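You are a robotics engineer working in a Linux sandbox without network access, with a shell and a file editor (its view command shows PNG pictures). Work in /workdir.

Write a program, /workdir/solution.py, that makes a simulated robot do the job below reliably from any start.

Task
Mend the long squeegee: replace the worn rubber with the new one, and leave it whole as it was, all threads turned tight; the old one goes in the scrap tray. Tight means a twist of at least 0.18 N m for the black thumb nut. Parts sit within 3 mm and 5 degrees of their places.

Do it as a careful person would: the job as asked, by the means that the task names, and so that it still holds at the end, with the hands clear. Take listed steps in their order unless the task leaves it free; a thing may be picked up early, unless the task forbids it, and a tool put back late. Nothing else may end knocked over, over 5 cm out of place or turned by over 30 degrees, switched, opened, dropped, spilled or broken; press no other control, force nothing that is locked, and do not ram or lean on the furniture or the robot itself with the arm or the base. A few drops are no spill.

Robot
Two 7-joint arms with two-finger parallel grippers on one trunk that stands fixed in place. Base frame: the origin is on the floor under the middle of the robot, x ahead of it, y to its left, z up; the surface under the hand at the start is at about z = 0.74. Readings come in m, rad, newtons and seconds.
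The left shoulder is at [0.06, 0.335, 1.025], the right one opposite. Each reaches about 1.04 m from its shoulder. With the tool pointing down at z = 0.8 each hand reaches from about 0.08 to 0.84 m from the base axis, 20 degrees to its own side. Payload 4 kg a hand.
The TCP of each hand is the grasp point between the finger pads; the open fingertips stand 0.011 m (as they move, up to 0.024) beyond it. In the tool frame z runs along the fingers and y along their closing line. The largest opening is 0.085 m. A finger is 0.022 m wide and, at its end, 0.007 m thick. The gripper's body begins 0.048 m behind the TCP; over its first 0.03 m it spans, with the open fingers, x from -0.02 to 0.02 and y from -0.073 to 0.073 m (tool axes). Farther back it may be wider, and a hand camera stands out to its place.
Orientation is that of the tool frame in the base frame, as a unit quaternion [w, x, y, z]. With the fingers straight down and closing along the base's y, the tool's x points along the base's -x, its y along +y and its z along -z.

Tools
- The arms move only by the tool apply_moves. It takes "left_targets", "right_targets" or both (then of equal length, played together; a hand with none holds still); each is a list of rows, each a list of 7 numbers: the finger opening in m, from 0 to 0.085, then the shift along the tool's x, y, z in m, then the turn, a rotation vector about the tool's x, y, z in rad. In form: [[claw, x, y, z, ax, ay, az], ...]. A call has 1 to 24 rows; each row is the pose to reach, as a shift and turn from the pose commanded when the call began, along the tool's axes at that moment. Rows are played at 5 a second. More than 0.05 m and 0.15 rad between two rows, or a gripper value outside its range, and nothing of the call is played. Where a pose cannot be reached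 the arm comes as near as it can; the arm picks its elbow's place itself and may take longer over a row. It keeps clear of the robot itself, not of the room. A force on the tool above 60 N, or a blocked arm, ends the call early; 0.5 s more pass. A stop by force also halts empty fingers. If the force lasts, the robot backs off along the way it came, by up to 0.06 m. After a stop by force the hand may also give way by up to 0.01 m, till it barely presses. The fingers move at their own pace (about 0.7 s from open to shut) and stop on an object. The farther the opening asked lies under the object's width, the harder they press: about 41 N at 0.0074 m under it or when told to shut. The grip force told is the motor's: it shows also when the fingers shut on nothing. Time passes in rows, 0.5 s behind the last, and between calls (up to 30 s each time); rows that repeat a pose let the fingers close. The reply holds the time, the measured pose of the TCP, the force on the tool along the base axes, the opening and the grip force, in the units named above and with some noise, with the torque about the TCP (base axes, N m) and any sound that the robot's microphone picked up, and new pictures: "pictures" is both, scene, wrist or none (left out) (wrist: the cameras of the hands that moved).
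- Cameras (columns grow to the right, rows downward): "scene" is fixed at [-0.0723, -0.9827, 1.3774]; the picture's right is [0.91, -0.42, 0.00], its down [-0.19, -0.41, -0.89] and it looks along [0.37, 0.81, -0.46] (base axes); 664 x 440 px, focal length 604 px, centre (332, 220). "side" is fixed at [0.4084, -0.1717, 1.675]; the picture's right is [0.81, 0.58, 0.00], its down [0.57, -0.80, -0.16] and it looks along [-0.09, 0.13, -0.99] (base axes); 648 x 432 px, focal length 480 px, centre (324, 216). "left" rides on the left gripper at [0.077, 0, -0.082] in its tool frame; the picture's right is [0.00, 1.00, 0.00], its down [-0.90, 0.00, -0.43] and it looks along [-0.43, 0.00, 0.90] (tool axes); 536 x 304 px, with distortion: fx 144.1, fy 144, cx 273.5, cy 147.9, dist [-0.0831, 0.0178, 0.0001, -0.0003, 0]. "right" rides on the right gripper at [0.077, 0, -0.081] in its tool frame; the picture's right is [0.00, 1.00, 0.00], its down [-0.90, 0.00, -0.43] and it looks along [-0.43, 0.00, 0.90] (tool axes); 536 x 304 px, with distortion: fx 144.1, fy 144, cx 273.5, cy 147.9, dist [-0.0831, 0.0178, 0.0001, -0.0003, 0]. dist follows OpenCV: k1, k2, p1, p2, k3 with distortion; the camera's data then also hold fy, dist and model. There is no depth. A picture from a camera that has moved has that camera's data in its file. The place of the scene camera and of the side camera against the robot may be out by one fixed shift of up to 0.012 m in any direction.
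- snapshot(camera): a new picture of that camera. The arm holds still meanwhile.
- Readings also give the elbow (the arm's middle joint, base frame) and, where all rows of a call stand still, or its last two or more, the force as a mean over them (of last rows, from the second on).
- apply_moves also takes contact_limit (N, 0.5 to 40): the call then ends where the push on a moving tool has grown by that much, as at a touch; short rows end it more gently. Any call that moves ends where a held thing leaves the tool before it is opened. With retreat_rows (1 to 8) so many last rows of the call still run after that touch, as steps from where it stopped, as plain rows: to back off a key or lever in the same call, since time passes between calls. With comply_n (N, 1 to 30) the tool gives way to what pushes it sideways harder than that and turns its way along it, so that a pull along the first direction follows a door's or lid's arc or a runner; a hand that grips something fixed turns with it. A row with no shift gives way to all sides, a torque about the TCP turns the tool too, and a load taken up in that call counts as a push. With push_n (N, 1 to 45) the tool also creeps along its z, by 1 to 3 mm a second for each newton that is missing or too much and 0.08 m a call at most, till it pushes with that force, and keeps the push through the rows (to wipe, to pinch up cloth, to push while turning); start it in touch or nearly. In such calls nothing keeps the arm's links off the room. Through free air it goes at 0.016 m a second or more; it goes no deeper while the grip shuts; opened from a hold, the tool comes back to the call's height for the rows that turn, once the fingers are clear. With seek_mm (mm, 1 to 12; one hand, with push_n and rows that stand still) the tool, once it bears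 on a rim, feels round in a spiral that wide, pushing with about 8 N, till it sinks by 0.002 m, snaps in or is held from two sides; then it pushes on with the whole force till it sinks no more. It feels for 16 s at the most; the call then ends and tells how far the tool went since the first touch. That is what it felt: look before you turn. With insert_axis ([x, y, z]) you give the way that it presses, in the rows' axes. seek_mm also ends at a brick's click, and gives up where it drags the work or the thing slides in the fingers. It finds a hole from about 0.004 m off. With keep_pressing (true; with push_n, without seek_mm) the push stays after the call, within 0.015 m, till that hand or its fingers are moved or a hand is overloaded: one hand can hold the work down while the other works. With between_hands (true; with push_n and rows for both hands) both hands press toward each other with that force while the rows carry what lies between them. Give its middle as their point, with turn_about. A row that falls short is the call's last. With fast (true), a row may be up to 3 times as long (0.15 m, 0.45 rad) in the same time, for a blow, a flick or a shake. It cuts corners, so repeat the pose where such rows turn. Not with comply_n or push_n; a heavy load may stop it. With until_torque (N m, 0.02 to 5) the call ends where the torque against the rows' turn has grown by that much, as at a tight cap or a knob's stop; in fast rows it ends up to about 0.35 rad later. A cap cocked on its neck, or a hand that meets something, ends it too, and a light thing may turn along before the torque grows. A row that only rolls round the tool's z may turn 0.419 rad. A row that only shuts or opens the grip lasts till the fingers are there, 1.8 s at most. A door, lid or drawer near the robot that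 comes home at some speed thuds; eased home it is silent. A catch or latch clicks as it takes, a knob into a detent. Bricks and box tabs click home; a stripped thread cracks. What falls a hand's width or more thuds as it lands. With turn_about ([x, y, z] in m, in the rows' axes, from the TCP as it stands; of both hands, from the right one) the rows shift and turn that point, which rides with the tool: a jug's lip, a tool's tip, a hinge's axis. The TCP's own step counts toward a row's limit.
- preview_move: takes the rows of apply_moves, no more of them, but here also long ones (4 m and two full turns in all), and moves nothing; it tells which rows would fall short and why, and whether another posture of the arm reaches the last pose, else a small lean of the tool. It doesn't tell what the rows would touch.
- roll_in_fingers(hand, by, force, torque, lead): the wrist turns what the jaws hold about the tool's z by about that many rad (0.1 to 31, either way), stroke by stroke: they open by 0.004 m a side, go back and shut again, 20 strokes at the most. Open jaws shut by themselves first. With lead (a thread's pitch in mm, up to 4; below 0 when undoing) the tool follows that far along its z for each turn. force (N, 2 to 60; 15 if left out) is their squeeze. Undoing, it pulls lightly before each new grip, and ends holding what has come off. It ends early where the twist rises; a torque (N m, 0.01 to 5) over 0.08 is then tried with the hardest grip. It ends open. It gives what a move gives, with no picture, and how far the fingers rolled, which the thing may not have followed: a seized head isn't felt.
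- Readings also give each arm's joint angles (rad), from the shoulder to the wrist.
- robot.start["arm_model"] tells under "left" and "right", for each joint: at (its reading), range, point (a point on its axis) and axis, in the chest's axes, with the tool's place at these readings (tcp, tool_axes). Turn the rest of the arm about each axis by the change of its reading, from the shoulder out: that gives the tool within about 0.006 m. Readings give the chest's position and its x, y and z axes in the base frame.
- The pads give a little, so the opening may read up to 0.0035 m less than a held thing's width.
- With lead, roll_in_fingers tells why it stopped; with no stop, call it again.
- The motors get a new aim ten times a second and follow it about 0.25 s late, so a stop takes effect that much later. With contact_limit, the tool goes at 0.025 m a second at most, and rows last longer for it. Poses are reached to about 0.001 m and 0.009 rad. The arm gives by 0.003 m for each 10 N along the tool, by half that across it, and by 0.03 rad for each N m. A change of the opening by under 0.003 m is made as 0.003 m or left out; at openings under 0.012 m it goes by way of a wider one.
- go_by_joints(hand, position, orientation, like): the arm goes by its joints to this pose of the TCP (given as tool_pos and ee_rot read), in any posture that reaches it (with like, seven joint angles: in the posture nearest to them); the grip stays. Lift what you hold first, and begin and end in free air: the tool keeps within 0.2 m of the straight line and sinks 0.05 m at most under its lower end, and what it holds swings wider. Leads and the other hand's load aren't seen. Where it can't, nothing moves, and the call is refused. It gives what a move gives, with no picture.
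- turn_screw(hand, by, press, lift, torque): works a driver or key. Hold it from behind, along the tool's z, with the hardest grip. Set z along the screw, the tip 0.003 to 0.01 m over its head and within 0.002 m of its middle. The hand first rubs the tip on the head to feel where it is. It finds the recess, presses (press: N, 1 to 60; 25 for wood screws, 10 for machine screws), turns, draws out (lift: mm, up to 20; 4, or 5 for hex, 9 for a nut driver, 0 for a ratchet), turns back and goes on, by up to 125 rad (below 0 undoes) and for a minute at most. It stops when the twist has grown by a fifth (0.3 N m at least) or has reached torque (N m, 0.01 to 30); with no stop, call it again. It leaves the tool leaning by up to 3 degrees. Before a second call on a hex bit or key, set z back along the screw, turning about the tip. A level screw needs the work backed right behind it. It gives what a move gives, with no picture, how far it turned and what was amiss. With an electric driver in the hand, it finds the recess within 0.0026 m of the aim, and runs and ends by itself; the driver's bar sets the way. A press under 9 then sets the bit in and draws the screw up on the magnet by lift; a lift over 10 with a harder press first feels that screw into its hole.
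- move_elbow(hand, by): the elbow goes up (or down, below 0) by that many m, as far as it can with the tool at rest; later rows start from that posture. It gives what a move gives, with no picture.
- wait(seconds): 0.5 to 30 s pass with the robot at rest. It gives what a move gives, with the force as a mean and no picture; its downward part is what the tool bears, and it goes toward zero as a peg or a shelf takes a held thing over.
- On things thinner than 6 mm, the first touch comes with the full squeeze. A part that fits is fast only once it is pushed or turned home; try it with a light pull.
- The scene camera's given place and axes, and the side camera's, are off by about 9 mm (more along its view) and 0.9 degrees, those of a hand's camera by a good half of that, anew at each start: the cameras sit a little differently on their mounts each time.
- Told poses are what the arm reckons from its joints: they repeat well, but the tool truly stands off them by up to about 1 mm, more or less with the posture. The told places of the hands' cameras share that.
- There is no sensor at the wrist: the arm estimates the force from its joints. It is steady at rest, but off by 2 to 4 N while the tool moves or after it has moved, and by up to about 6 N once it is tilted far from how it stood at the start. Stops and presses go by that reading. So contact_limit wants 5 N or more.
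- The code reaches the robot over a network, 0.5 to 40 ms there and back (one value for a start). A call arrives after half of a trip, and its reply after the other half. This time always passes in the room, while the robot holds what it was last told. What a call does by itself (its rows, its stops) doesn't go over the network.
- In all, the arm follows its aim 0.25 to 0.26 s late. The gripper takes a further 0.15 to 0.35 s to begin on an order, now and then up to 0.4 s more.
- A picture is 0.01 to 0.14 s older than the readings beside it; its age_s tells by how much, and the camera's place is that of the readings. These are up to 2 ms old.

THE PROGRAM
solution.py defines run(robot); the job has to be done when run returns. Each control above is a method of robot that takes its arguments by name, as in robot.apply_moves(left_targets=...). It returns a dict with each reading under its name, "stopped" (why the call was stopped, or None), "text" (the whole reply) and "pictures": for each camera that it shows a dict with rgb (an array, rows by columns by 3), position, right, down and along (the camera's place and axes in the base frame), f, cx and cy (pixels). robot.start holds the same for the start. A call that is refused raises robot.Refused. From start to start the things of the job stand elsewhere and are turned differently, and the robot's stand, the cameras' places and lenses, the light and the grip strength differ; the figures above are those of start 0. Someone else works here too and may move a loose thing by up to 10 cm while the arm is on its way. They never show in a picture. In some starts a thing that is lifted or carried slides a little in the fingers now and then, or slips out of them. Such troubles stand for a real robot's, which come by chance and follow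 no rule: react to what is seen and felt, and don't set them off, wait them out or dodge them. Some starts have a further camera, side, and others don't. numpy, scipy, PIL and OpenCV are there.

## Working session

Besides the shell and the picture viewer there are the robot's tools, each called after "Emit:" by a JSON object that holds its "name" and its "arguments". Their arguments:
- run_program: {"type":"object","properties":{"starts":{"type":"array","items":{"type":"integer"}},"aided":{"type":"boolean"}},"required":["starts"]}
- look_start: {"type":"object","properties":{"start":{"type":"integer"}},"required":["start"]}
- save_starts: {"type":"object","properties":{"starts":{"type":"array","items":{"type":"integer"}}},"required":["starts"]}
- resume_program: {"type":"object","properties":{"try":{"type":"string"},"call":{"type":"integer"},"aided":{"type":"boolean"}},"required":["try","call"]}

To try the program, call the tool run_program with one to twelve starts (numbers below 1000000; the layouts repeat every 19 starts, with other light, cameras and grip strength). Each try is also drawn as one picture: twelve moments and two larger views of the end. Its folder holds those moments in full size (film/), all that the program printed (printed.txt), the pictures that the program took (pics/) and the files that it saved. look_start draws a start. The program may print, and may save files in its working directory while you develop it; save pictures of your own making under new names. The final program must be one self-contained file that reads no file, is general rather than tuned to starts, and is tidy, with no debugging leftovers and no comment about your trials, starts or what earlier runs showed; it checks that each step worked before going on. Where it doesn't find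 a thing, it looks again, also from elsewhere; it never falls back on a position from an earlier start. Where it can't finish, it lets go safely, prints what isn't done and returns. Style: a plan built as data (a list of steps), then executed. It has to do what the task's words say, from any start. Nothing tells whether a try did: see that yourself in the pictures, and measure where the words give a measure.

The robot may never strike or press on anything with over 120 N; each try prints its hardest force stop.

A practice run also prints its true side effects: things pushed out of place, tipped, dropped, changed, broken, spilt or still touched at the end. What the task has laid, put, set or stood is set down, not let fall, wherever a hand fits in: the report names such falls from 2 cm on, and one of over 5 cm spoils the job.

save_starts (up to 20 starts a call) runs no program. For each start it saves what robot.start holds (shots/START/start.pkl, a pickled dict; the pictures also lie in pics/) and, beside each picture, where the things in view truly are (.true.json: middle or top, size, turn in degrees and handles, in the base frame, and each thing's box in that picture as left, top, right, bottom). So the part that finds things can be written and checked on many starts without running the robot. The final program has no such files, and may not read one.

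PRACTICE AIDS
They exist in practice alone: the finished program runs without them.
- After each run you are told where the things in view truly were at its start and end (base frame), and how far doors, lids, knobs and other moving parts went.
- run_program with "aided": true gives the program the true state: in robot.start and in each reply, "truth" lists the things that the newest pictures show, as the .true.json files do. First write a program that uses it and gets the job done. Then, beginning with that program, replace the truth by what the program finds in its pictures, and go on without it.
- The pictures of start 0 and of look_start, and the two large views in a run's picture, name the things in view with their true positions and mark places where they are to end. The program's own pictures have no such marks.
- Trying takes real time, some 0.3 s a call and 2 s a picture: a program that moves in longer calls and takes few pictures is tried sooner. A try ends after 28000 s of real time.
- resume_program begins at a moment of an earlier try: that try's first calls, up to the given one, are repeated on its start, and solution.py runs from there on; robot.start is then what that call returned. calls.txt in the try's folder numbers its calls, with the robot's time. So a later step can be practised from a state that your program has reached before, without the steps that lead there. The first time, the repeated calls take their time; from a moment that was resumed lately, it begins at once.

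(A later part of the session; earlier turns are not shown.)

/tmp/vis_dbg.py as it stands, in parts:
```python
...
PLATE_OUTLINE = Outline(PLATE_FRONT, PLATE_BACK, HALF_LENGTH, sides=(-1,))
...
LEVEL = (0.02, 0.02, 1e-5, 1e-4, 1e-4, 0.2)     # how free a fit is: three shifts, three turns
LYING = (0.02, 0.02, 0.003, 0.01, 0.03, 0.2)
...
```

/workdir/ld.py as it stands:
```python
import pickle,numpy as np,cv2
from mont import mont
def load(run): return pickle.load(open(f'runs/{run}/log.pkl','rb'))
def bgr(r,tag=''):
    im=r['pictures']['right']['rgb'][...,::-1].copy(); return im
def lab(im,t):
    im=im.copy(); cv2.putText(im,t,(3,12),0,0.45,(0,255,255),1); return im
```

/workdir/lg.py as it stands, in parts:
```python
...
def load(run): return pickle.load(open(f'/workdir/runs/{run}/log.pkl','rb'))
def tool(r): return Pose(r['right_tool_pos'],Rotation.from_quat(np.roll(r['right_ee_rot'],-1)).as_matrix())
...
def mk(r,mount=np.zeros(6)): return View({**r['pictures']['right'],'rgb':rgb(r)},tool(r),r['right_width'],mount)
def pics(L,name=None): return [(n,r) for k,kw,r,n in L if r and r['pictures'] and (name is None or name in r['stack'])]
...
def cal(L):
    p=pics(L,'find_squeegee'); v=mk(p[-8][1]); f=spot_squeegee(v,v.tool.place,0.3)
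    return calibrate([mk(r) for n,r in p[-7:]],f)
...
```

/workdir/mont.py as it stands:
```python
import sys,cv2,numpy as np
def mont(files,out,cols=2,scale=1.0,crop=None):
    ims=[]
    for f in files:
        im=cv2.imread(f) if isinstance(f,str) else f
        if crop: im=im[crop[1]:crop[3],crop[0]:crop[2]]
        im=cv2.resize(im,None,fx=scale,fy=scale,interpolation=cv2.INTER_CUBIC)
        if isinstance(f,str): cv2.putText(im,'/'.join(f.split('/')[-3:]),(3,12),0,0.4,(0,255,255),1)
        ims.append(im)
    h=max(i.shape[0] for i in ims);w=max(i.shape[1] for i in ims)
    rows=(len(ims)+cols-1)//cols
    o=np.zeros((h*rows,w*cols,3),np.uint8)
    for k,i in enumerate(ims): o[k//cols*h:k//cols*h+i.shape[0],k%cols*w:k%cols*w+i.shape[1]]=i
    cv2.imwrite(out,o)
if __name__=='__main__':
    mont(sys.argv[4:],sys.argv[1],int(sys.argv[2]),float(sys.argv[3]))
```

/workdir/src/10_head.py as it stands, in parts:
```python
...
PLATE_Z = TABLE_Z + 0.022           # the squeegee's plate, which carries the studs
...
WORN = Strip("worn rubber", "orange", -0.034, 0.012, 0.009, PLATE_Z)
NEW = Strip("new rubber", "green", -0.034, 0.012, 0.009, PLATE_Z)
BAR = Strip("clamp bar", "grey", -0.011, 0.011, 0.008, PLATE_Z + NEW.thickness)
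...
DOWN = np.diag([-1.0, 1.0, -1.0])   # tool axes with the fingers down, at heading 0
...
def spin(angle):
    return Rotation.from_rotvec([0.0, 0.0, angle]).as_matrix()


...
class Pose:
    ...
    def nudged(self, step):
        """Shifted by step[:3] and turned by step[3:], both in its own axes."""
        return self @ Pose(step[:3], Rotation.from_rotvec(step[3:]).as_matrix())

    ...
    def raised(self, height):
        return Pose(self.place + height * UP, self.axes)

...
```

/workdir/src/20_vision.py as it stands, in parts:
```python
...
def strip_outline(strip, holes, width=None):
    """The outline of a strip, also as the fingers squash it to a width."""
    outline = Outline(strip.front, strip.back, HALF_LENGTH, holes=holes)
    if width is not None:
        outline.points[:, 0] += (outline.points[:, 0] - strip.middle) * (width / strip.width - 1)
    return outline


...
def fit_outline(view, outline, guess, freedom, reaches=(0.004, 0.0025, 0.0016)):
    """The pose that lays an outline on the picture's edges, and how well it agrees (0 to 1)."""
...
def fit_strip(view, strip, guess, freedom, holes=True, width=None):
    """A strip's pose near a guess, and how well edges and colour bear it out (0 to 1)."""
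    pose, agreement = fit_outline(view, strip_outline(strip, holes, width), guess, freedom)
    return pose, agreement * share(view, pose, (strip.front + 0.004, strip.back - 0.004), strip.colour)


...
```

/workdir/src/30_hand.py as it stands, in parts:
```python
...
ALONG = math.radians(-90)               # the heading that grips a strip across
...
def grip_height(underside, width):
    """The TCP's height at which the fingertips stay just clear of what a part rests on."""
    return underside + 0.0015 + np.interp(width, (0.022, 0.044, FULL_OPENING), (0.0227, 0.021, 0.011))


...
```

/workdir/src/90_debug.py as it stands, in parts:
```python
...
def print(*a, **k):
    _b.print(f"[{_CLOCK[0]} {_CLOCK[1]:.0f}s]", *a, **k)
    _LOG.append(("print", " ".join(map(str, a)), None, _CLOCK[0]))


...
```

```bash
cd /workdir && cat > t15.py <<'EOF'
from lg import *
import sys
TOP={'take_off_bar':BAR,'scrap_worn_rubber':WORN,'fit_new_rubber':None,'put_back_bar':NEW,'start_nut':BAR}
STR={'take_off_bar':BAR,'scrap_worn_rubber':WORN,'fit_new_rubber':NEW,'put_back_bar':BAR}
for run in sys.argv[1:]:
    L=load(run); mount,fr=cal(L); out=[]
    for n,r in pics(L):
        st=r['stack']; v=mk(r,mount)
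        if 'measure_squeegee' in st and st[-1] in TOP:
            top=TOP[st[-1]]
            o,g=(PLATE_OUTLINE,fr.raised(PLATE_Z)) if top is None else (strip_outline(top,False),fr.raised(top.seat_z+top.thickness))
            out.append('%s%.2f/%.2f'%('P' if top is None else top.name[0],fit_outline(v,o,g,LEVEL)[1],fit_outline(v,o,g.nudged([0.012,0.02,0,0,0,0]),LEVEL)[1]))
        elif 'pick_up' in st and 'search' not in st:
            strip=STR[st[-1]]; dz=grip_height(0,strip.width)-strip.thickness+0.04
            sc=max(fit_strip(v,strip,(v.tool@Pose([0,0,dz],DOWN.T@spin(-ALONG+flip))).nudged([-strip.middle,0,0,0,0,0]),LYING)[1] for flip in (0,math.pi))
            out.append('[%s%.2f]'%(strip.name[0],sc))
    print(run,' '.join(out))
EOF
python3 t15.py 014_start2{0,1,2,3,4,6,7,9} 014_start3{0,1}
```

```text
014_start20 c0.92/0.67 w0.95/0.57 P0.99/0.66 [n0.93] n0.99/0.53 [c0.98] c0.96/0.56 c0.83/0.56 c0.89/0.63
014_start21 c0.97/0.64 w0.98/0.50 P0.98/0.63 [n0.93] n0.89/0.53 [c0.97] c0.99/0.68 c0.92/0.62 c0.88/0.55
014_start22 c0.82/0.49 w0.94/0.69 P0.96/0.69 [n0.17] [n0.89] n0.96/0.62 [c0.92] c0.93/0.50 c0.90/0.69 c0.88/0.55
014_start23 c0.98/0.65 w0.95/0.57 P0.97/0.60 [n0.98] n0.99/0.53 [c0.94] c0.98/0.61 c0.93/0.62 c0.90/0.62
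014_start24 c0.98/0.64 w0.98/0.66 P0.96/0.69 [n0.00] [n0.96] n0.89/0.46 [c0.91] c0.97/0.57 c0.93/0.64 c0.87/0.66
014_start26 c0.97/0.64 w0.97/0.64 P0.97/0.67 [n0.99] n0.98/0.51 [c0.94] c0.96/0.53 c0.87/0.67 c0.90/0.63
014_start27 c0.99/0.61 w0.96/0.60 P0.97/0.58 [n0.97] n0.96/0.50 [c0.97] [c0.97] c0.98/0.46 c0.94/0.65 c0.85/0.66
014_start29 c0.98/0.72 w0.97/0.64 P0.94/0.73 [n0.11] [n0.97] n0.97/0.63 [c0.96] c0.97/0.71 c0.83/0.66 c0.80/0.72
014_start30 c0.95/0.51 w0.98/0.67 P0.95/0.73 [n0.94] n0.97/0.65 [c0.93] c0.97/0.54 c0.92/0.49 c0.86/0.71
014_start31 c0.98/0.73 w0.89/0.70 P0.99/0.75 [n0.95] n0.97/0.72 [c0.95] c0.97/0.61 c0.95/0.57 c0.89/0.62
```

```bash
cd /workdir && ls && wc -l src/* && cat build.sh && cat src/10_head.py
```

```text
build.sh
ld.py
lg.py
mont.py
pics
runs
shots
solution.py
src
start0
t1.py
t10.py
t11.py
t12.py
t13.py
t14.py
t15.py
t2.py
t3.py
t4.py
t5.py
t6.py
t7.py
t8.py
t9.py
tr.py
truth.py
v
vt.py
xlib.py
  144 src/10_head.py
  400 src/20_vision.py
  124 src/30_hand.py
  584 src/40_job.py
   47 src/90_debug.py
   21 src/91_early.py
   17 src/92_exp.py
 1337 total
#!/bin/sh
cd /workdir
if [ "$1" = final ]; then cat src/10_head.py src/20_vision.py src/30_hand.py src/40_job.py > solution.py
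else cat src/10_head.py src/20_vision.py src/30_hand.py src/40_job.py src/90_debug.py $1 > solution.py; fi
python3 -c "import ast;ast.parse(open('solution.py').read())" && python3 -m pyflakes solution.py 2>/dev/null; wc -l solution.py
"""Mend the long squeegee: nuts and clamp bar off, worn rubber to the scrap tray, new rubber on,
bar and nuts back, nuts tight.  The right hand does the work and sees with its own camera."""
import itertools
import math
from dataclasses import dataclass

import cv2
import numpy as np
from scipy.optimize import least_squares
from scipy.spatial.transform import Rotation

# ---------------------------------------------------------------- the parts (m)
TABLE_Z = 0.74
PLATE_Z = TABLE_Z + 0.022           # the squeegee's plate, which carries the studs
HANDLE_Z = TABLE_Z + 0.033
STUD_Z = TABLE_Z + 0.048            # tips of the studs
STUDS = (-0.07, 0.0, 0.07)          # along the squeegee
PLATE_FRONT = -0.012                # across it, from the studs toward the handle
PLATE_BACK = 0.032
HANDLE_MIDDLE = 0.058
HALF_LENGTH = 0.1
HOLE_RADIUS = 0.0034
NUT_HEIGHT = 0.015
NUT_WIDTH = 0.026
NUT_FLATS = math.radians(45)        # from one to the next
RING_RADIUS = 0.0055                # the nut's brass insert
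LEAD = 0.001                        # of the thread, a turn
TRAY_LENGTH = 0.245
TRAY_WIDTH = 0.09
TRAY_FLOOR = TABLE_Z + 0.004
TRAY_RIM = TABLE_Z + 0.025


@dataclass(frozen=True)
class Strip:
    """A flat part with three holes.  Its frame lies in the middle hole on the top face, with y
    along the holes and x toward the squeegee's handle."""
    name: str
    colour: str
    front: float
    back: float
    thickness: float
    seat_z: float                   # of its underside on the squeegee

    @property
    def width(self):
        return self.back - self.front

    @property
    def middle(self):
        return (self.back + self.front) / 2

    def box(self, pose, margin=0.0):
        return Box(pose, (self.front - margin, -HALF_LENGTH - margin, -self.thickness),
                   (self.back + margin, HALF_LENGTH + margin, 0.0))


WORN = Strip("worn rubber", "orange", -0.034, 0.012, 0.009, PLATE_Z)
NEW = Strip("new rubber", "green", -0.034, 0.012, 0.009, PLATE_Z)
BAR = Strip("clamp bar", "grey", -0.011, 0.011, 0.008, PLATE_Z + NEW.thickness)
BAR_Z = BAR.seat_z + BAR.thickness
NUT_Z = BAR_Z + NUT_HEIGHT          # top of a nut that is screwed home

DOWN = np.diag([-1.0, 1.0, -1.0])   # tool axes with the fingers down, at heading 0
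UP = np.array([0.0, 0.0, 1.0])


class Trouble(Exception):
    """A step did not work out."""


class Lost(Trouble):
    """What the hand carried is no longer in it."""


# ---------------------------------------------------------------- geometry
def spin(angle):
    return Rotation.from_rotvec([0.0, 0.0, angle]).as_matrix()


def wrap(angle, period=2 * math.pi):
    return (angle + period / 2) % period - period / 2


def at_height(point, z):
    return np.array([point[0], point[1], z])


def flat_distance(a, b):
    return math.hypot(a[0] - b[0], a[1] - b[1])


class Pose:
    def __init__(self, place, axes):
        self.place = np.asarray(place, float)
        self.axes = np.asarray(axes, float)

    def __call__(self, points):
        return np.asarray(points, float) @ self.axes.T + self.place

    def __matmul__(self, other):
        return Pose(self(other.place), self.axes @ other.axes)

    def inverse(self):
        return Pose(-self.place @ self.axes, self.axes.T)

    def nudged(self, step):
        """Shifted by step[:3] and turned by step[3:], both in its own axes."""
        return self @ Pose(step[:3], Rotation.from_rotvec(step[3:]).as_matrix())

    def step_to(self, other):
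        """The step that nudges this pose onto the other."""
        local = self.inverse() @ other
        return np.concatenate([local.place, Rotation.from_matrix(local.axes).as_rotvec()])

    def raised(self, height):
        return Pose(self.place + height * UP, self.axes)

    @property
    def yaw(self):
        return math.atan2(-self.axes[0, 1], self.axes[1, 1])

    @property
    def tilt(self):
        return math.acos(min(1.0, abs(self.axes[2, 2])))


class Box:
    """A box between two corners in a pose's axes."""

    def __init__(self, pose, corner, opposite):
        self.pose, self.low, self.high = pose, np.minimum(corner, opposite), np.maximum(corner, opposite)

    def crossed(self, eye, points):
        """Which of the lines from the eye to the points go through it."""
        to_box = self.pose.inverse()
        start = to_box(eye)
        rays = to_box(points) - start
        rays = np.where(np.abs(rays) < 1e-9, 1e-9, rays)
        a, b = (self.low - start) / rays, (self.high - start) / rays
        enters, leaves = np.minimum(a, b).max(-1), np.maximum(a, b).min(-1)
        return (enters < leaves) & (enters < 1) & (leaves > 0)
```

```bash
cd /workdir && cat src/20_vision.py
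```

```text
# ---------------------------------------------------------------- seeing
class View:
    """A picture of the hand camera.  mount corrects the camera's told place and axes; blocks are
    the things in its way, to begin with the gripper."""

    def __init__(self, picture, tool, opening, mount):
        self.rgb = np.asarray(picture["rgb"], np.float32)
        axes = np.column_stack([picture[k] for k in ("right", "down", "along")])
        self.told = Pose(picture["position"], Rotation.from_matrix(axes).as_matrix())
        self.focal = np.array([picture["f"], picture.get("fy", picture["f"])])
        self.centre = np.array([picture["cx"], picture["cy"]])
        self.dist = np.asarray(picture.get("dist", np.zeros(5)), float)
        self.tool = tool
        self.opening = opening
        self.camera = self.told.nudged(mount)
        gap = opening / 2
        self.blocks = [Box(tool, (-0.02, -0.045, -0.15), (0.025, 0.045, -0.056))]
        for side in (-1, 1):
            self.blocks += [Box(tool, (-0.012, side * gap, -0.02), (0.012, side * (gap + 0.009), 0.022)),
                            Box(tool, (-0.012, side * (gap + 0.001), -0.06), (0.014, side * (gap + 0.016), -0.012)),
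                            Box(tool, (-0.02, side * (gap + 0.008), -0.09), (0.02, side * (gap + 0.03), -0.028))]

    def project(self, points):
        local = self.camera.inverse()(points)
        flat = np.clip(local[..., :2] / np.maximum(local[..., 2:], 1e-3), -2.6, 2.6)
        x, y = flat[..., 0], flat[..., 1]
        k1, k2, p1, p2, k3 = self.dist
        r2 = x * x + y * y
        radial = 1 + r2 * (k1 + r2 * (k2 + r2 * k3))
        bent = np.stack([x * radial + 2 * p1 * x * y + p2 * (r2 + 2 * x * x),
                         y * radial + p1 * (r2 + 2 * y * y) + 2 * p2 * x * y], -1)
        return bent * self.focal + self.centre

    def colours(self, points):
        """The picture's colours at a grid of points in the room."""
        pixels = self.project(points).astype(np.float32)
        return cv2.remap(self.rgb, pixels[..., 0], pixels[..., 1], cv2.INTER_CUBIC,
                         borderMode=cv2.BORDER_REPLICATE)

    def shows(self, points):
        """Which points lie in the picture with nothing known in front of them."""
        pixels = self.project(points)
        seen = np.all((pixels > 2) & (pixels < np.array(self.rgb.shape[1::-1]) - 3), -1)
        for box in self.blocks:
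            seen &= ~box.crossed(self.camera.place, points)
        return seen

    def plan(self, middle, half, step):
        """The picture laid on a level square: its colours, its points and which of them show."""
        grid = np.arange(-int(half / step), int(half / step) + 1) * step
        x, y = np.meshgrid(grid + middle[0], grid + middle[1], indexing="ij")
        points = np.stack([x, y, np.full_like(x, middle[2])], -1)
        return self.colours(points), points, self.shows(points)

    def lift(self, point, z):
        """The point at height z that lies on the same ray."""
        eye = self.camera.place
        return eye + (point - eye) * (z - eye[2]) / (point[..., 2:] - eye[2])


def ring_mean(image, inner, outer, step):
    grid = np.arange(-int(outer / step), int(outer / step) + 1) * step
    radius = np.hypot(*np.meshgrid(grid, grid))
    kernel = ((radius >= inner) & (radius <= outer)).astype(np.float32)
    return cv2.filter2D(image, -1, kernel / kernel.sum(), borderType=cv2.BORDER_REPLICATE)


def peaks(score, points, least, spacing, most):
    """The highest local maxima of a score, as (score, point); spacing is in cells."""
    tops = (score >= cv2.dilate(score, np.ones((spacing, spacing), np.uint8))) & (score > least)
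    order = np.argsort(-score[tops])[:most]
    return list(zip(score[tops][order], points[tops][order]))


def spot_nuts(view, middle, half):
    """Brass rings in black discs near a point."""
    step = 0.001
    rgb, points, seen = view.plan(middle, half + 0.012, step)
    yellow = (rgb[..., 0] + rgb[..., 1]) / 2 - rgb[..., 2]
    light = rgb.mean(-1)
    disc_light = ring_mean(light, 0.0075, 0.0105, step)
    disc_yellow = ring_mean(yellow, 0.0075, 0.0105, step)
    spread = sum(np.sqrt(np.maximum(ring_mean(c * c, 0.0075, 0.0105, step) - m * m, 0))
                 for c, m in ((light, disc_light), (yellow, disc_yellow)))
    score = ((ring_mean(yellow, 0.002, RING_RADIUS, step) - disc_yellow)
             / (0.5 * disc_light + np.abs(disc_yellow) + 1.5 * spread + 8))
    inside = np.abs(points - middle).max(-1) <= half
    return peaks(np.where(seen & inside, score, 0).astype(np.float32), points, 0.16, 15, 12)


def edge_offsets(view, points, normals, reach, sign=0):
    """How far along its normal the picture has an edge from each point, and how clear it is.
    sign says whether it gets lighter (1) or darker (-1) that way; 0 takes any change of colour."""
    steps = np.linspace(-reach, reach, 41)
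    line = points[:, None] + steps[:, None] * normals[:, None]
    colours = cv2.GaussianBlur(view.colours(line), (5, 1), 0)
    pixel_step = np.linalg.norm(view.project(line[:, 21]) - view.project(line[:, 20]), axis=-1)
    slope = np.gradient(colours, axis=1) / np.maximum(pixel_step, 1e-6)[:, None, None]
    if sign:
        strength = sign * slope[..., :2].mean(-1)
    else:
        tint = slope - slope.mean(-1, keepdims=True)
        strength = np.sqrt(slope.mean(-1) ** 2 + 2 * (tint ** 2).sum(-1))
    best = np.argmax(strength * np.exp(-0.5 * (steps / reach) ** 2), 1)
    rows = np.arange(len(points))
    for _ in range(3):
        best = np.clip(best, 1, 39)
        best = best + np.argmax(strength[rows[:, None], best[:, None] + [-1, 0, 1]], 1) - 1
    found = (best > 0) & (best < 40)
    best = np.clip(best, 1, 39)
    before, top, after = (strength[rows, best + k] for k in (-1, 0, 1))
    part = np.clip(0.5 * (before - after) / np.minimum(before - 2 * top + after, -1e-6), -1, 1)
    found &= view.shows(line[rows, best] + 0.001 * normals)
    found &= view.shows(line[rows, best] - 0.001 * normals)
    clearness = np.clip((top - 2.5) / 5, 0, 1) * found
    return steps[best] + part * (steps[1] - steps[0]), clearness


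def circle(count):
    angles = np.arange(count) * 2 * math.pi / count
    return np.column_stack([np.cos(angles), np.sin(angles), np.zeros(count)])


def centre_ring(view, point):
    """The middle of the brass ring near a point, at that point's height; None if unclear."""
    normals = circle(32)
    design = np.column_stack([normals[:, :2], np.ones(32)])
    point, radius = np.array(point, float), RING_RADIUS
    for reach in (0.003, 0.002, 0.002):
        offsets, weight = edge_offsets(view, point + radius * normals, normals, reach, -1)
        weight = np.sqrt(weight)
        if (weight > 0).sum() < 22:
            return None
        trust = weight
        for _ in range(4):
            fit = np.linalg.lstsq(design * trust[:, None], offsets * trust, rcond=None)[0]
            misses = offsets - design @ fit
            trust = weight / (1 + (misses / 0.0004) ** 2)
        point[:2] += fit[:2]
        radius += fit[2]
    if abs(radius - RING_RADIUS) > 0.0014 or np.median(np.abs(misses[weight > 0])) > 0.0004:
        return None
    return point


def nut_near(view, point, half):
    """The middle of the top of the nut nearest to a point at that height, or None."""
    for _, spot in sorted(spot_nuts(view, point, half), key=lambda entry: flat_distance(entry[1], point)):
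        middle = centre_ring(view, spot)
        if middle is not None:
            return middle
    return None


def in_line(spots, slack):
    """Triples of spots spaced like the studs, the best first, as (middle, direction, spacing)."""
    found = []
    for (score_a, a), (score_b, b) in itertools.combinations(spots, 2):
        spacing = np.linalg.norm(b - a) / 2
        if abs(spacing / STUDS[2] - 1) > slack:
            continue
        for score, middle in spots:
            miss = np.linalg.norm(middle - (a + b) / 2)
            if miss < 0.005:
                found.append((min(score_a, score_b, score) * (1 - miss / 0.01),
                              (a + b + middle) / 3, (b - a) / (2 * spacing), spacing))
    return [entry[1:] for entry in sorted(found, key=lambda entry: -entry[0])]


def colour_shares(rgb):
    """Masks for the colours of the job's things."""
    r, g, b = (rgb[..., k] + 2.0 for k in range(3))
    return {"green": (g > 1.22 * r) & (g > 1.15 * b),
            "red": (r > 1.35 * g) & (r - g > 2.5 * (g - b)),
            "orange": (r > 1.2 * g) & (r > 1.7 * b) & (r - g < 2.5 * (g - b)),
            "grey": (r < 1.2 * g) & (g < 1.2 * r) & (r < 1.7 * b) & (b < 1.15 * r)}


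def share(view, pose, across, colour):
    """How much of a band along a strip's frame has that colour."""
    x, y = np.meshgrid(np.linspace(*across, 5), np.linspace(-0.09, 0.09, 30))
    points = pose(np.stack([x, y, np.zeros_like(x)], -1))
    seen = view.shows(points)
    return colour_shares(view.colours(points))[colour][seen].mean() if seen.any() else 0.0


def spot_squeegee(view, middle, half):
    """The frame of the whole squeegee, from its nuts and the worn rubber in front of them."""
    for place, along, _ in in_line(spot_nuts(view, at_height(middle, NUT_Z), half), 0.1):
        for way in (along, -along):
            axes = spin(math.atan2(-way[0], way[1]))
            rubber = Pose(at_height(place, BAR.seat_z), axes)
            handle = Pose(at_height(place, HANDLE_Z), axes)
            if (share(view, rubber, (-0.029, -0.019), "orange") > 0.5
                    and share(view, rubber, (0.02, 0.03), "orange") < 0.4
                    and share(view, handle, (0.05, 0.066), "green") < 0.2):
                return Pose(at_height(place, 0.0), axes)
    return None


def calibrate(views, frame):
    """The correction of the camera's mount and the squeegee's frame, from pictures of the three
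    nuts taken at several headings; None if they don't agree."""
    def nuts(values):
        return Pose([values[6], values[7], values[9]], spin(values[8]))([[0, y, 0] for y in STUDS])

    def misses(values):
        for view in views:
            view.camera = view.told.nudged(values[:6])
        places = nuts(values)
        return np.concatenate([view.project(places[k]) - pixel for view, k, pixel in sightings])

    def costs(values):
        return np.concatenate([misses(values) / 0.4, values[:3] / 0.008, values[3:6] / 0.012,
                               [(values[9] - NUT_Z) / 0.0003]])

    values = np.array([0.0] * 6 + [*frame.place[:2], frame.yaw, NUT_Z])
    for half in (0.022, 0.005):
        sightings = []
        for view, (k, nut) in itertools.product(views, enumerate(nuts(values))):
            for _, spot in spot_nuts(view, nut, half)[:1]:
                middle = centre_ring(view, spot)
                if middle is not None:
                    sightings.append((view, k, view.project(middle)))
        if len(sightings) < 1.7 * len(views):
            return None
        values = least_squares(costs, values, loss="soft_l1", x_scale=0.001).x
    if np.median(np.abs(misses(values))) > 0.6:
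        return None
    return values[:6], Pose([values[6], values[7], 0.0], spin(values[8]))


class Outline:
    """Points on a part's edges in its own frame, with their outward normals."""
    SIDE, END, HOLE = range(3)

    def __init__(self, front, back, half_length, sides=(-1, 1), holes=False, corner=0.002):
        entries = []
        for way in (-1, 1):
            x = front if way < 0 else back
            if way in sides:
                entries += [((x, y, 0), (way, 0, 0), self.SIDE)
                            for y in np.arange(corner + 0.001 - half_length, half_length - corner, 0.002)]
            entries += [((x, way * half_length, 0), (0, way, 0), self.END)
                        for x in np.arange(front + corner, back - corner + 0.0005, 0.001)]
        for y in STUDS if holes else ():
            entries += [(HOLE_RADIUS * way + [0, y, 0], way, self.HOLE) for way in circle(24)]
        self.points, self.normals, self.kinds = (np.array(column) for column in zip(*entries))


def strip_outline(strip, holes, width=None):
    """The outline of a strip, also as the fingers squash it to a width."""
    outline = Outline(strip.front, strip.back, HALF_LENGTH, holes=holes)
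    if width is not None:
        outline.points[:, 0] += (outline.points[:, 0] - strip.middle) * (width / strip.width - 1)
    return outline


PLATE_OUTLINE = Outline(PLATE_FRONT, PLATE_BACK, HALF_LENGTH, sides=(-1,))
TRAY_OUTLINE = Outline(-TRAY_WIDTH / 2, TRAY_WIDTH / 2, TRAY_LENGTH / 2, corner=0.008)

LEVEL = (0.02, 0.02, 1e-5, 1e-4, 1e-4, 0.2)     # how free a fit is: three shifts, three turns
LYING = (0.02, 0.02, 0.003, 0.01, 0.03, 0.2)
HELD = (0.02, 0.02, 0.001, 0.01, 0.003, 0.2)
TRAY_REACHES = (0.006, 0.004, 0.003)


def fit_outline(view, outline, guess, freedom, reaches=(0.004, 0.0025, 0.0016)):
    """The pose that lays an outline on the picture's edges, and how well it agrees (0 to 1)."""
    step = np.zeros(6)
    holes = outline.kinds == Outline.HOLE
    coarseness = max(1.0, np.linalg.norm(guess.place - view.camera.place) / 0.16)
    for reach in np.multiply(reaches, coarseness):
        pose = guess.nudged(step)
        points, normals = pose(outline.points), outline.normals @ pose.axes.T
        offsets, weight = edge_offsets(view, points, normals, reach)
        if holes.any():
            offsets[holes], weight[holes] = edge_offsets(view, points[holes], normals[holes],
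                                                         min(reach, 0.0025), 1)
        targets = view.project(points + offsets[:, None] * normals)
        along = view.project(points + 0.001 * np.cross(pose.axes[:, 2], normals)) - view.project(points)
        across = along[:, ::-1] * [1, -1] / np.maximum(np.linalg.norm(along, axis=1), 1e-9)[:, None]

        slack = 250 * reach / coarseness

        def misses(values):
            return ((view.project(guess.nudged(values)(outline.points)) - targets) * across).sum(1)

        def costs(values):
            scaled = misses(values) / slack
            tamed = np.sign(scaled) * np.sqrt(weight * np.log1p(scaled ** 2)) * slack
            return np.concatenate([tamed, values / freedom])

        step = least_squares(costs, step, x_scale=np.minimum(freedom, 0.003), max_nfev=15).x
    pose = guess.nudged(step)
    visible = view.shows(pose(outline.points))
    agrees = (np.abs(misses(step)) < 0.6) & (weight > 0.1) & visible
    kinds = [outline.kinds == kind for kind in np.unique(outline.kinds)]
    return pose, np.mean([agrees[kind].sum() / max(visible[kind].sum(), 0.45 * kind.sum())
                          for kind in kinds])


def spot_holes(view, middle, half):
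    """Small dark spots on an even ground."""
    step = 0.001
    rgb, points, seen = view.plan(middle, half, step)
    light = np.log(np.maximum(rgb.max(-1), 0) + 8)
    ground = ring_mean(light, 0.0055, 0.0085, step)
    spread = np.sqrt(np.maximum(ring_mean(light * light, 0.0055, 0.0085, step) - ground ** 2, 0))
    score = ground - ring_mean(light, 0.0, 0.0026, step) - 0.7 * spread
    return peaks(np.where(seen, score, 0).astype(np.float32), points, 0.06, 11, 60)


def fit_strip(view, strip, guess, freedom, holes=True, width=None):
    """A strip's pose near a guess, and how well edges and colour bear it out (0 to 1)."""
    pose, agreement = fit_outline(view, strip_outline(strip, holes, width), guess, freedom)
    return pose, agreement * share(view, pose, (strip.front + 0.004, strip.back - 0.004), strip.colour)


def spot_strip(view, strip, middle, half):
    """The pose of a free strip near a point, from its holes, colour and edges; None if not there."""
    best, best_score = None, 0.72
    eye = view.camera.place
    for place, along, spacing in in_line(spot_holes(view, middle, half), 0.2)[:15]:
        levels = (middle[2], eye[2] + (middle[2] - eye[2]) * STUDS[2] / spacing)
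        for z, way in itertools.product(levels, (along, -along)):
            guess = Pose(view.lift(place, z), spin(math.atan2(-way[0], way[1])))
            if z > TABLE_Z and share(view, guess, (strip.front + 0.004, strip.back - 0.004), strip.colour) > 0.8:
                pose, score = fit_strip(view, strip, guess, LYING)
                if score > best_score:
                    best, best_score = pose, score
        if best_score > 0.85:
            break
    return best


def tray_agreement(view, tray):
    """How much redder it is just inside the tray's rim than just outside, at its sides and ends."""
    inside, outside = (tray(TRAY_OUTLINE.points + offset * TRAY_OUTLINE.normals) for offset in (-0.005, 0.006))
    seen = view.shows(inside) & view.shows(outside)
    red = colour_shares(view.colours(np.stack([inside, outside])))["red"]
    kinds = [seen & (TRAY_OUTLINE.kinds == kind) for kind in (Outline.SIDE, Outline.END)]
    return [(red[0] & ~red[1])[kind].sum() / max(kind.sum(), 40) for kind in kinds]


def spot_tray(view, middle, half):
    """The scrap tray's frame, with y along it, or None."""
    step = 0.003
    rgb, points, seen = view.plan(at_height(middle, TRAY_RIM), half, step)
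    colours = colour_shares(rgb)
    red = (colours["red"] & seen).astype(np.float32)
    other = (seen & ~colours["red"]) * np.where(colours["orange"], 0.2, 1).astype(np.float32)
    x, y = np.meshgrid(*[np.arange(-48, 49) * step] * 2, indexing="ij")
    best = (0.15, None)
    for yaw in np.radians(np.arange(-90, 90, 3)):
        across = np.abs(x * math.cos(yaw) + y * math.sin(yaw)) - TRAY_WIDTH / 2
        along = np.abs(y * math.cos(yaw) - x * math.sin(yaw)) - TRAY_LENGTH / 2
        beyond = np.maximum(across, along)
        inside = (beyond < 0).astype(np.float32)
        around = ((beyond >= 0) & (beyond < 0.012)).astype(np.float32)
        score = (cv2.filter2D(red - other, -1, inside, borderType=cv2.BORDER_CONSTANT)
                 - cv2.filter2D(red, -1, around, borderType=cv2.BORDER_CONSTANT)) / inside.sum()
        if score.max() > best[0]:
            best = (score.max(), Pose(points.reshape(-1, 3)[score.argmax()], spin(yaw)))
    if best[1] is None:
        return None
    pose, _ = fit_outline(view, TRAY_OUTLINE, best[1], LEVEL, TRAY_REACHES)
    return pose if min(tray_agreement(view, pose)) > 0.4 else None


def spot_bare_places(view, frame, room):
    """Points on the bare mat beside the squeegee that have so much room all round."""
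    step = 0.003
    rgb, points, seen = view.plan(at_height(frame.place, TABLE_Z), 0.27, step)
    rgb = np.log(cv2.GaussianBlur(np.maximum(rgb, 0), (3, 3), 0) + 8)
    light = rgb.mean(-1)
    tint = rgb - light[..., None]
    x, y, _ = np.moveaxis(frame.inverse()(points), -1, 0)
    beside = seen & (x < 0.04) & ((x < -0.042) | (np.abs(y) > 0.125))
    sample = beside & (x > -0.075) & (np.abs(y) < 0.17)
    if not sample.any():
        return np.zeros((0, 3))
    shade = light - np.median(light[sample])
    bare = (beside & (np.linalg.norm(tint - np.median(tint[sample], 0), axis=-1) < 0.11)
            & (shade > -0.7) & (shade < 0.5))
    bare = cv2.medianBlur(np.pad(bare, 2).astype(np.uint8), 3)
    return points[cv2.distanceTransform(bare, cv2.DIST_L2, 5)[2:-2, 2:-2] * step > room]


def came_along(before, after, points):
    """Whether what lay at a grid of points has moved with the hand rather than stayed."""
    seen = cv2.erode((before.shows(points) & after.shows(points)).astype(np.float32), np.ones((7, 7)))[..., None]
    pixels = before.project(points).astype(np.float32)

    def change(colours):
        difference = (colours - before.colours(points)) * seen
        shading = cv2.blur(difference, (13, 13)) / np.maximum(cv2.blur(seen, (13, 13))[..., None], 0.01)
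        return (((difference - shading) * seen) ** 2).sum()

    return change(cv2.remap(after.rgb, pixels[..., 0], pixels[..., 1], cv2.INTER_CUBIC)) < change(after.colours(points))
```

```bash
cd /workdir && cat src/30_hand.py
```

```text
# ---------------------------------------------------------------- moving
FULL_OPENING = 0.085
HEADING_MIDDLE = math.radians(-120)     # of the range of headings that the wrist can turn through
HEADING_LOW = math.radians(-275)
HEADING_HIGH = math.radians(40)
STROKE = HEADING_HIGH - HEADING_LOW
ALONG = math.radians(-90)               # the heading that grips a strip across
WORK_POSTURE = [0.0, 0.5, -0.85, 1.55, 0.4, 1.35, 2.3]


def in_reach(heading):
    return HEADING_MIDDLE + wrap(heading - HEADING_MIDDLE)


def pointing_down(place, heading):
    return Pose(place, spin(heading) @ DOWN)


def grip_height(underside, width):
    """The TCP's height at which the fingertips stay just clear of what a part rests on."""
    return underside + 0.0015 + np.interp(width, (0.022, 0.044, FULL_OPENING), (0.0227, 0.021, 0.011))


class Hand:
    """One arm.  aim is the pose last commanded, from which the robot counts its rows."""

    def __init__(self, robot, side):
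        self.robot, self.side, self.reply = robot, side, robot.start
        self.opening = min(self.width, FULL_OPENING)
        self.aim = self.tool
        self.mount = np.zeros(6)

    def reading(self, name):
        return self.reply[f"{self.side}_{name}"]

    @property
    def tool(self):
        turn = Rotation.from_quat(np.roll(self.reading("ee_rot"), -1))
        return Pose(self.reading("tool_pos"), turn.as_matrix())

    @property
    def width(self):
        return self.reading("width")

    @property
    def z(self):
        return self.reading("tool_pos")[2]

    @property
    def twist(self):
        return self.reading("ft_torque")[2]

    @property
    def heading(self):
        return in_reach(self.aim.yaw)

    def play(self, rows, **options):
        """Play rows; True if nothing stopped them."""
        rows = [[float(value) for value in row] for row in rows]
        self.reply = self.robot.apply_moves(**{f"{self.side}_targets": rows}, **options)
        self.opening = rows[-1][0]
        wanted = self.aim.nudged(rows[-1][1:])
        miss = wanted.step_to(self.tool)
        astray = np.linalg.norm(miss[:3]) > 0.004 or np.linalg.norm(miss[3:]) > 0.04
        stopped = bool(self.reply["stopped"])
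        self.aim = self.tool if stopped or astray or "push_n" in options else wanted.nudged(0.3 * miss)
        return not stopped

    def go(self, goal, step=0.04, rest=0, **options):
        """Go straight to a pose, turning the way that the wrist allows; True if nothing stopped it."""
        def numbers(pose):
            heading = in_reach(pose.yaw)
            lean = Rotation.from_matrix(spin(-heading) @ pose.axes @ DOWN).as_rotvec()
            return np.array([*pose.place, *lean, heading])

        start, end = numbers(self.aim), numbers(goal)
        count = math.ceil(max(np.linalg.norm((end - start)[:3]) / step,
                              np.linalg.norm((end - start)[3:]) / 0.125, 1))
        way = [Pose(v[:3], spin(v[6]) @ Rotation.from_rotvec(v[3:6]).as_matrix() @ DOWN)
               for v in np.linspace(start, end, count + 1)[1:]] + [goal] * rest
        for first in range(0, len(way), 22):
            rows = [[self.opening, *self.aim.step_to(pose)] for pose in way[first:first + 22]]
            if not self.play(rows, **options):
                return False
        if np.linalg.norm(self.tool.place - goal.place) > 0.008:
            raise Trouble(f"the {self.side} hand fell short of {np.round(goal.place, 3)}")
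        return True

    def go_to_height(self, z, **options):
        return self.go(Pose(at_height(self.aim.place, z), self.aim.axes), **options)

    def settle_at(self, goal):
        """Go to a pose and correct what is missed; True if nothing stopped it."""
        for _ in range(6):
            if not self.go(goal, rest=1):
                return False
            miss = goal.step_to(self.tool)
            if math.hypot(miss[0], miss[1]) < 0.0004 and abs(miss[5]) < 0.003:
                break
        return True

    def feel_down(self, goal, step=0.0015, limit=7):
        """Go slowly down to a pose; True if something was touched on the way."""
        return not self.go(goal, step=step, contact_limit=limit)

    def set_fingers(self, opening):
        self.play([[opening, 0, 0, 0, 0, 0, 0]])

    def roll(self, angle, rise=0.0, rate=0.41, **options):
        """Turn about the fingers, anticlockwise from above; True if nothing stopped it."""
        parts = np.linspace(0, 1, min(math.ceil(abs(angle) / rate), 24) + 1)[1:]
        return self.play([[self.opening, 0, 0, -rise * k, 0, 0, -angle * k] for k in parts], **options)

    def look(self):
        self.play([[self.opening, 0, 0, 0, 0, 0, 0]], pictures="wrist")
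        return View(self.reply["pictures"][self.side], self.tool, self.width, self.mount)

    def take_posture(self, goal, joints):
        turn = np.roll(Rotation.from_matrix(goal.axes).as_quat(), 1)
        self.reply = self.robot.go_by_joints(hand=self.side, position=goal.place.tolist(),
                                             orientation=turn.tolist(), like=joints)
        self.aim = self.tool
```

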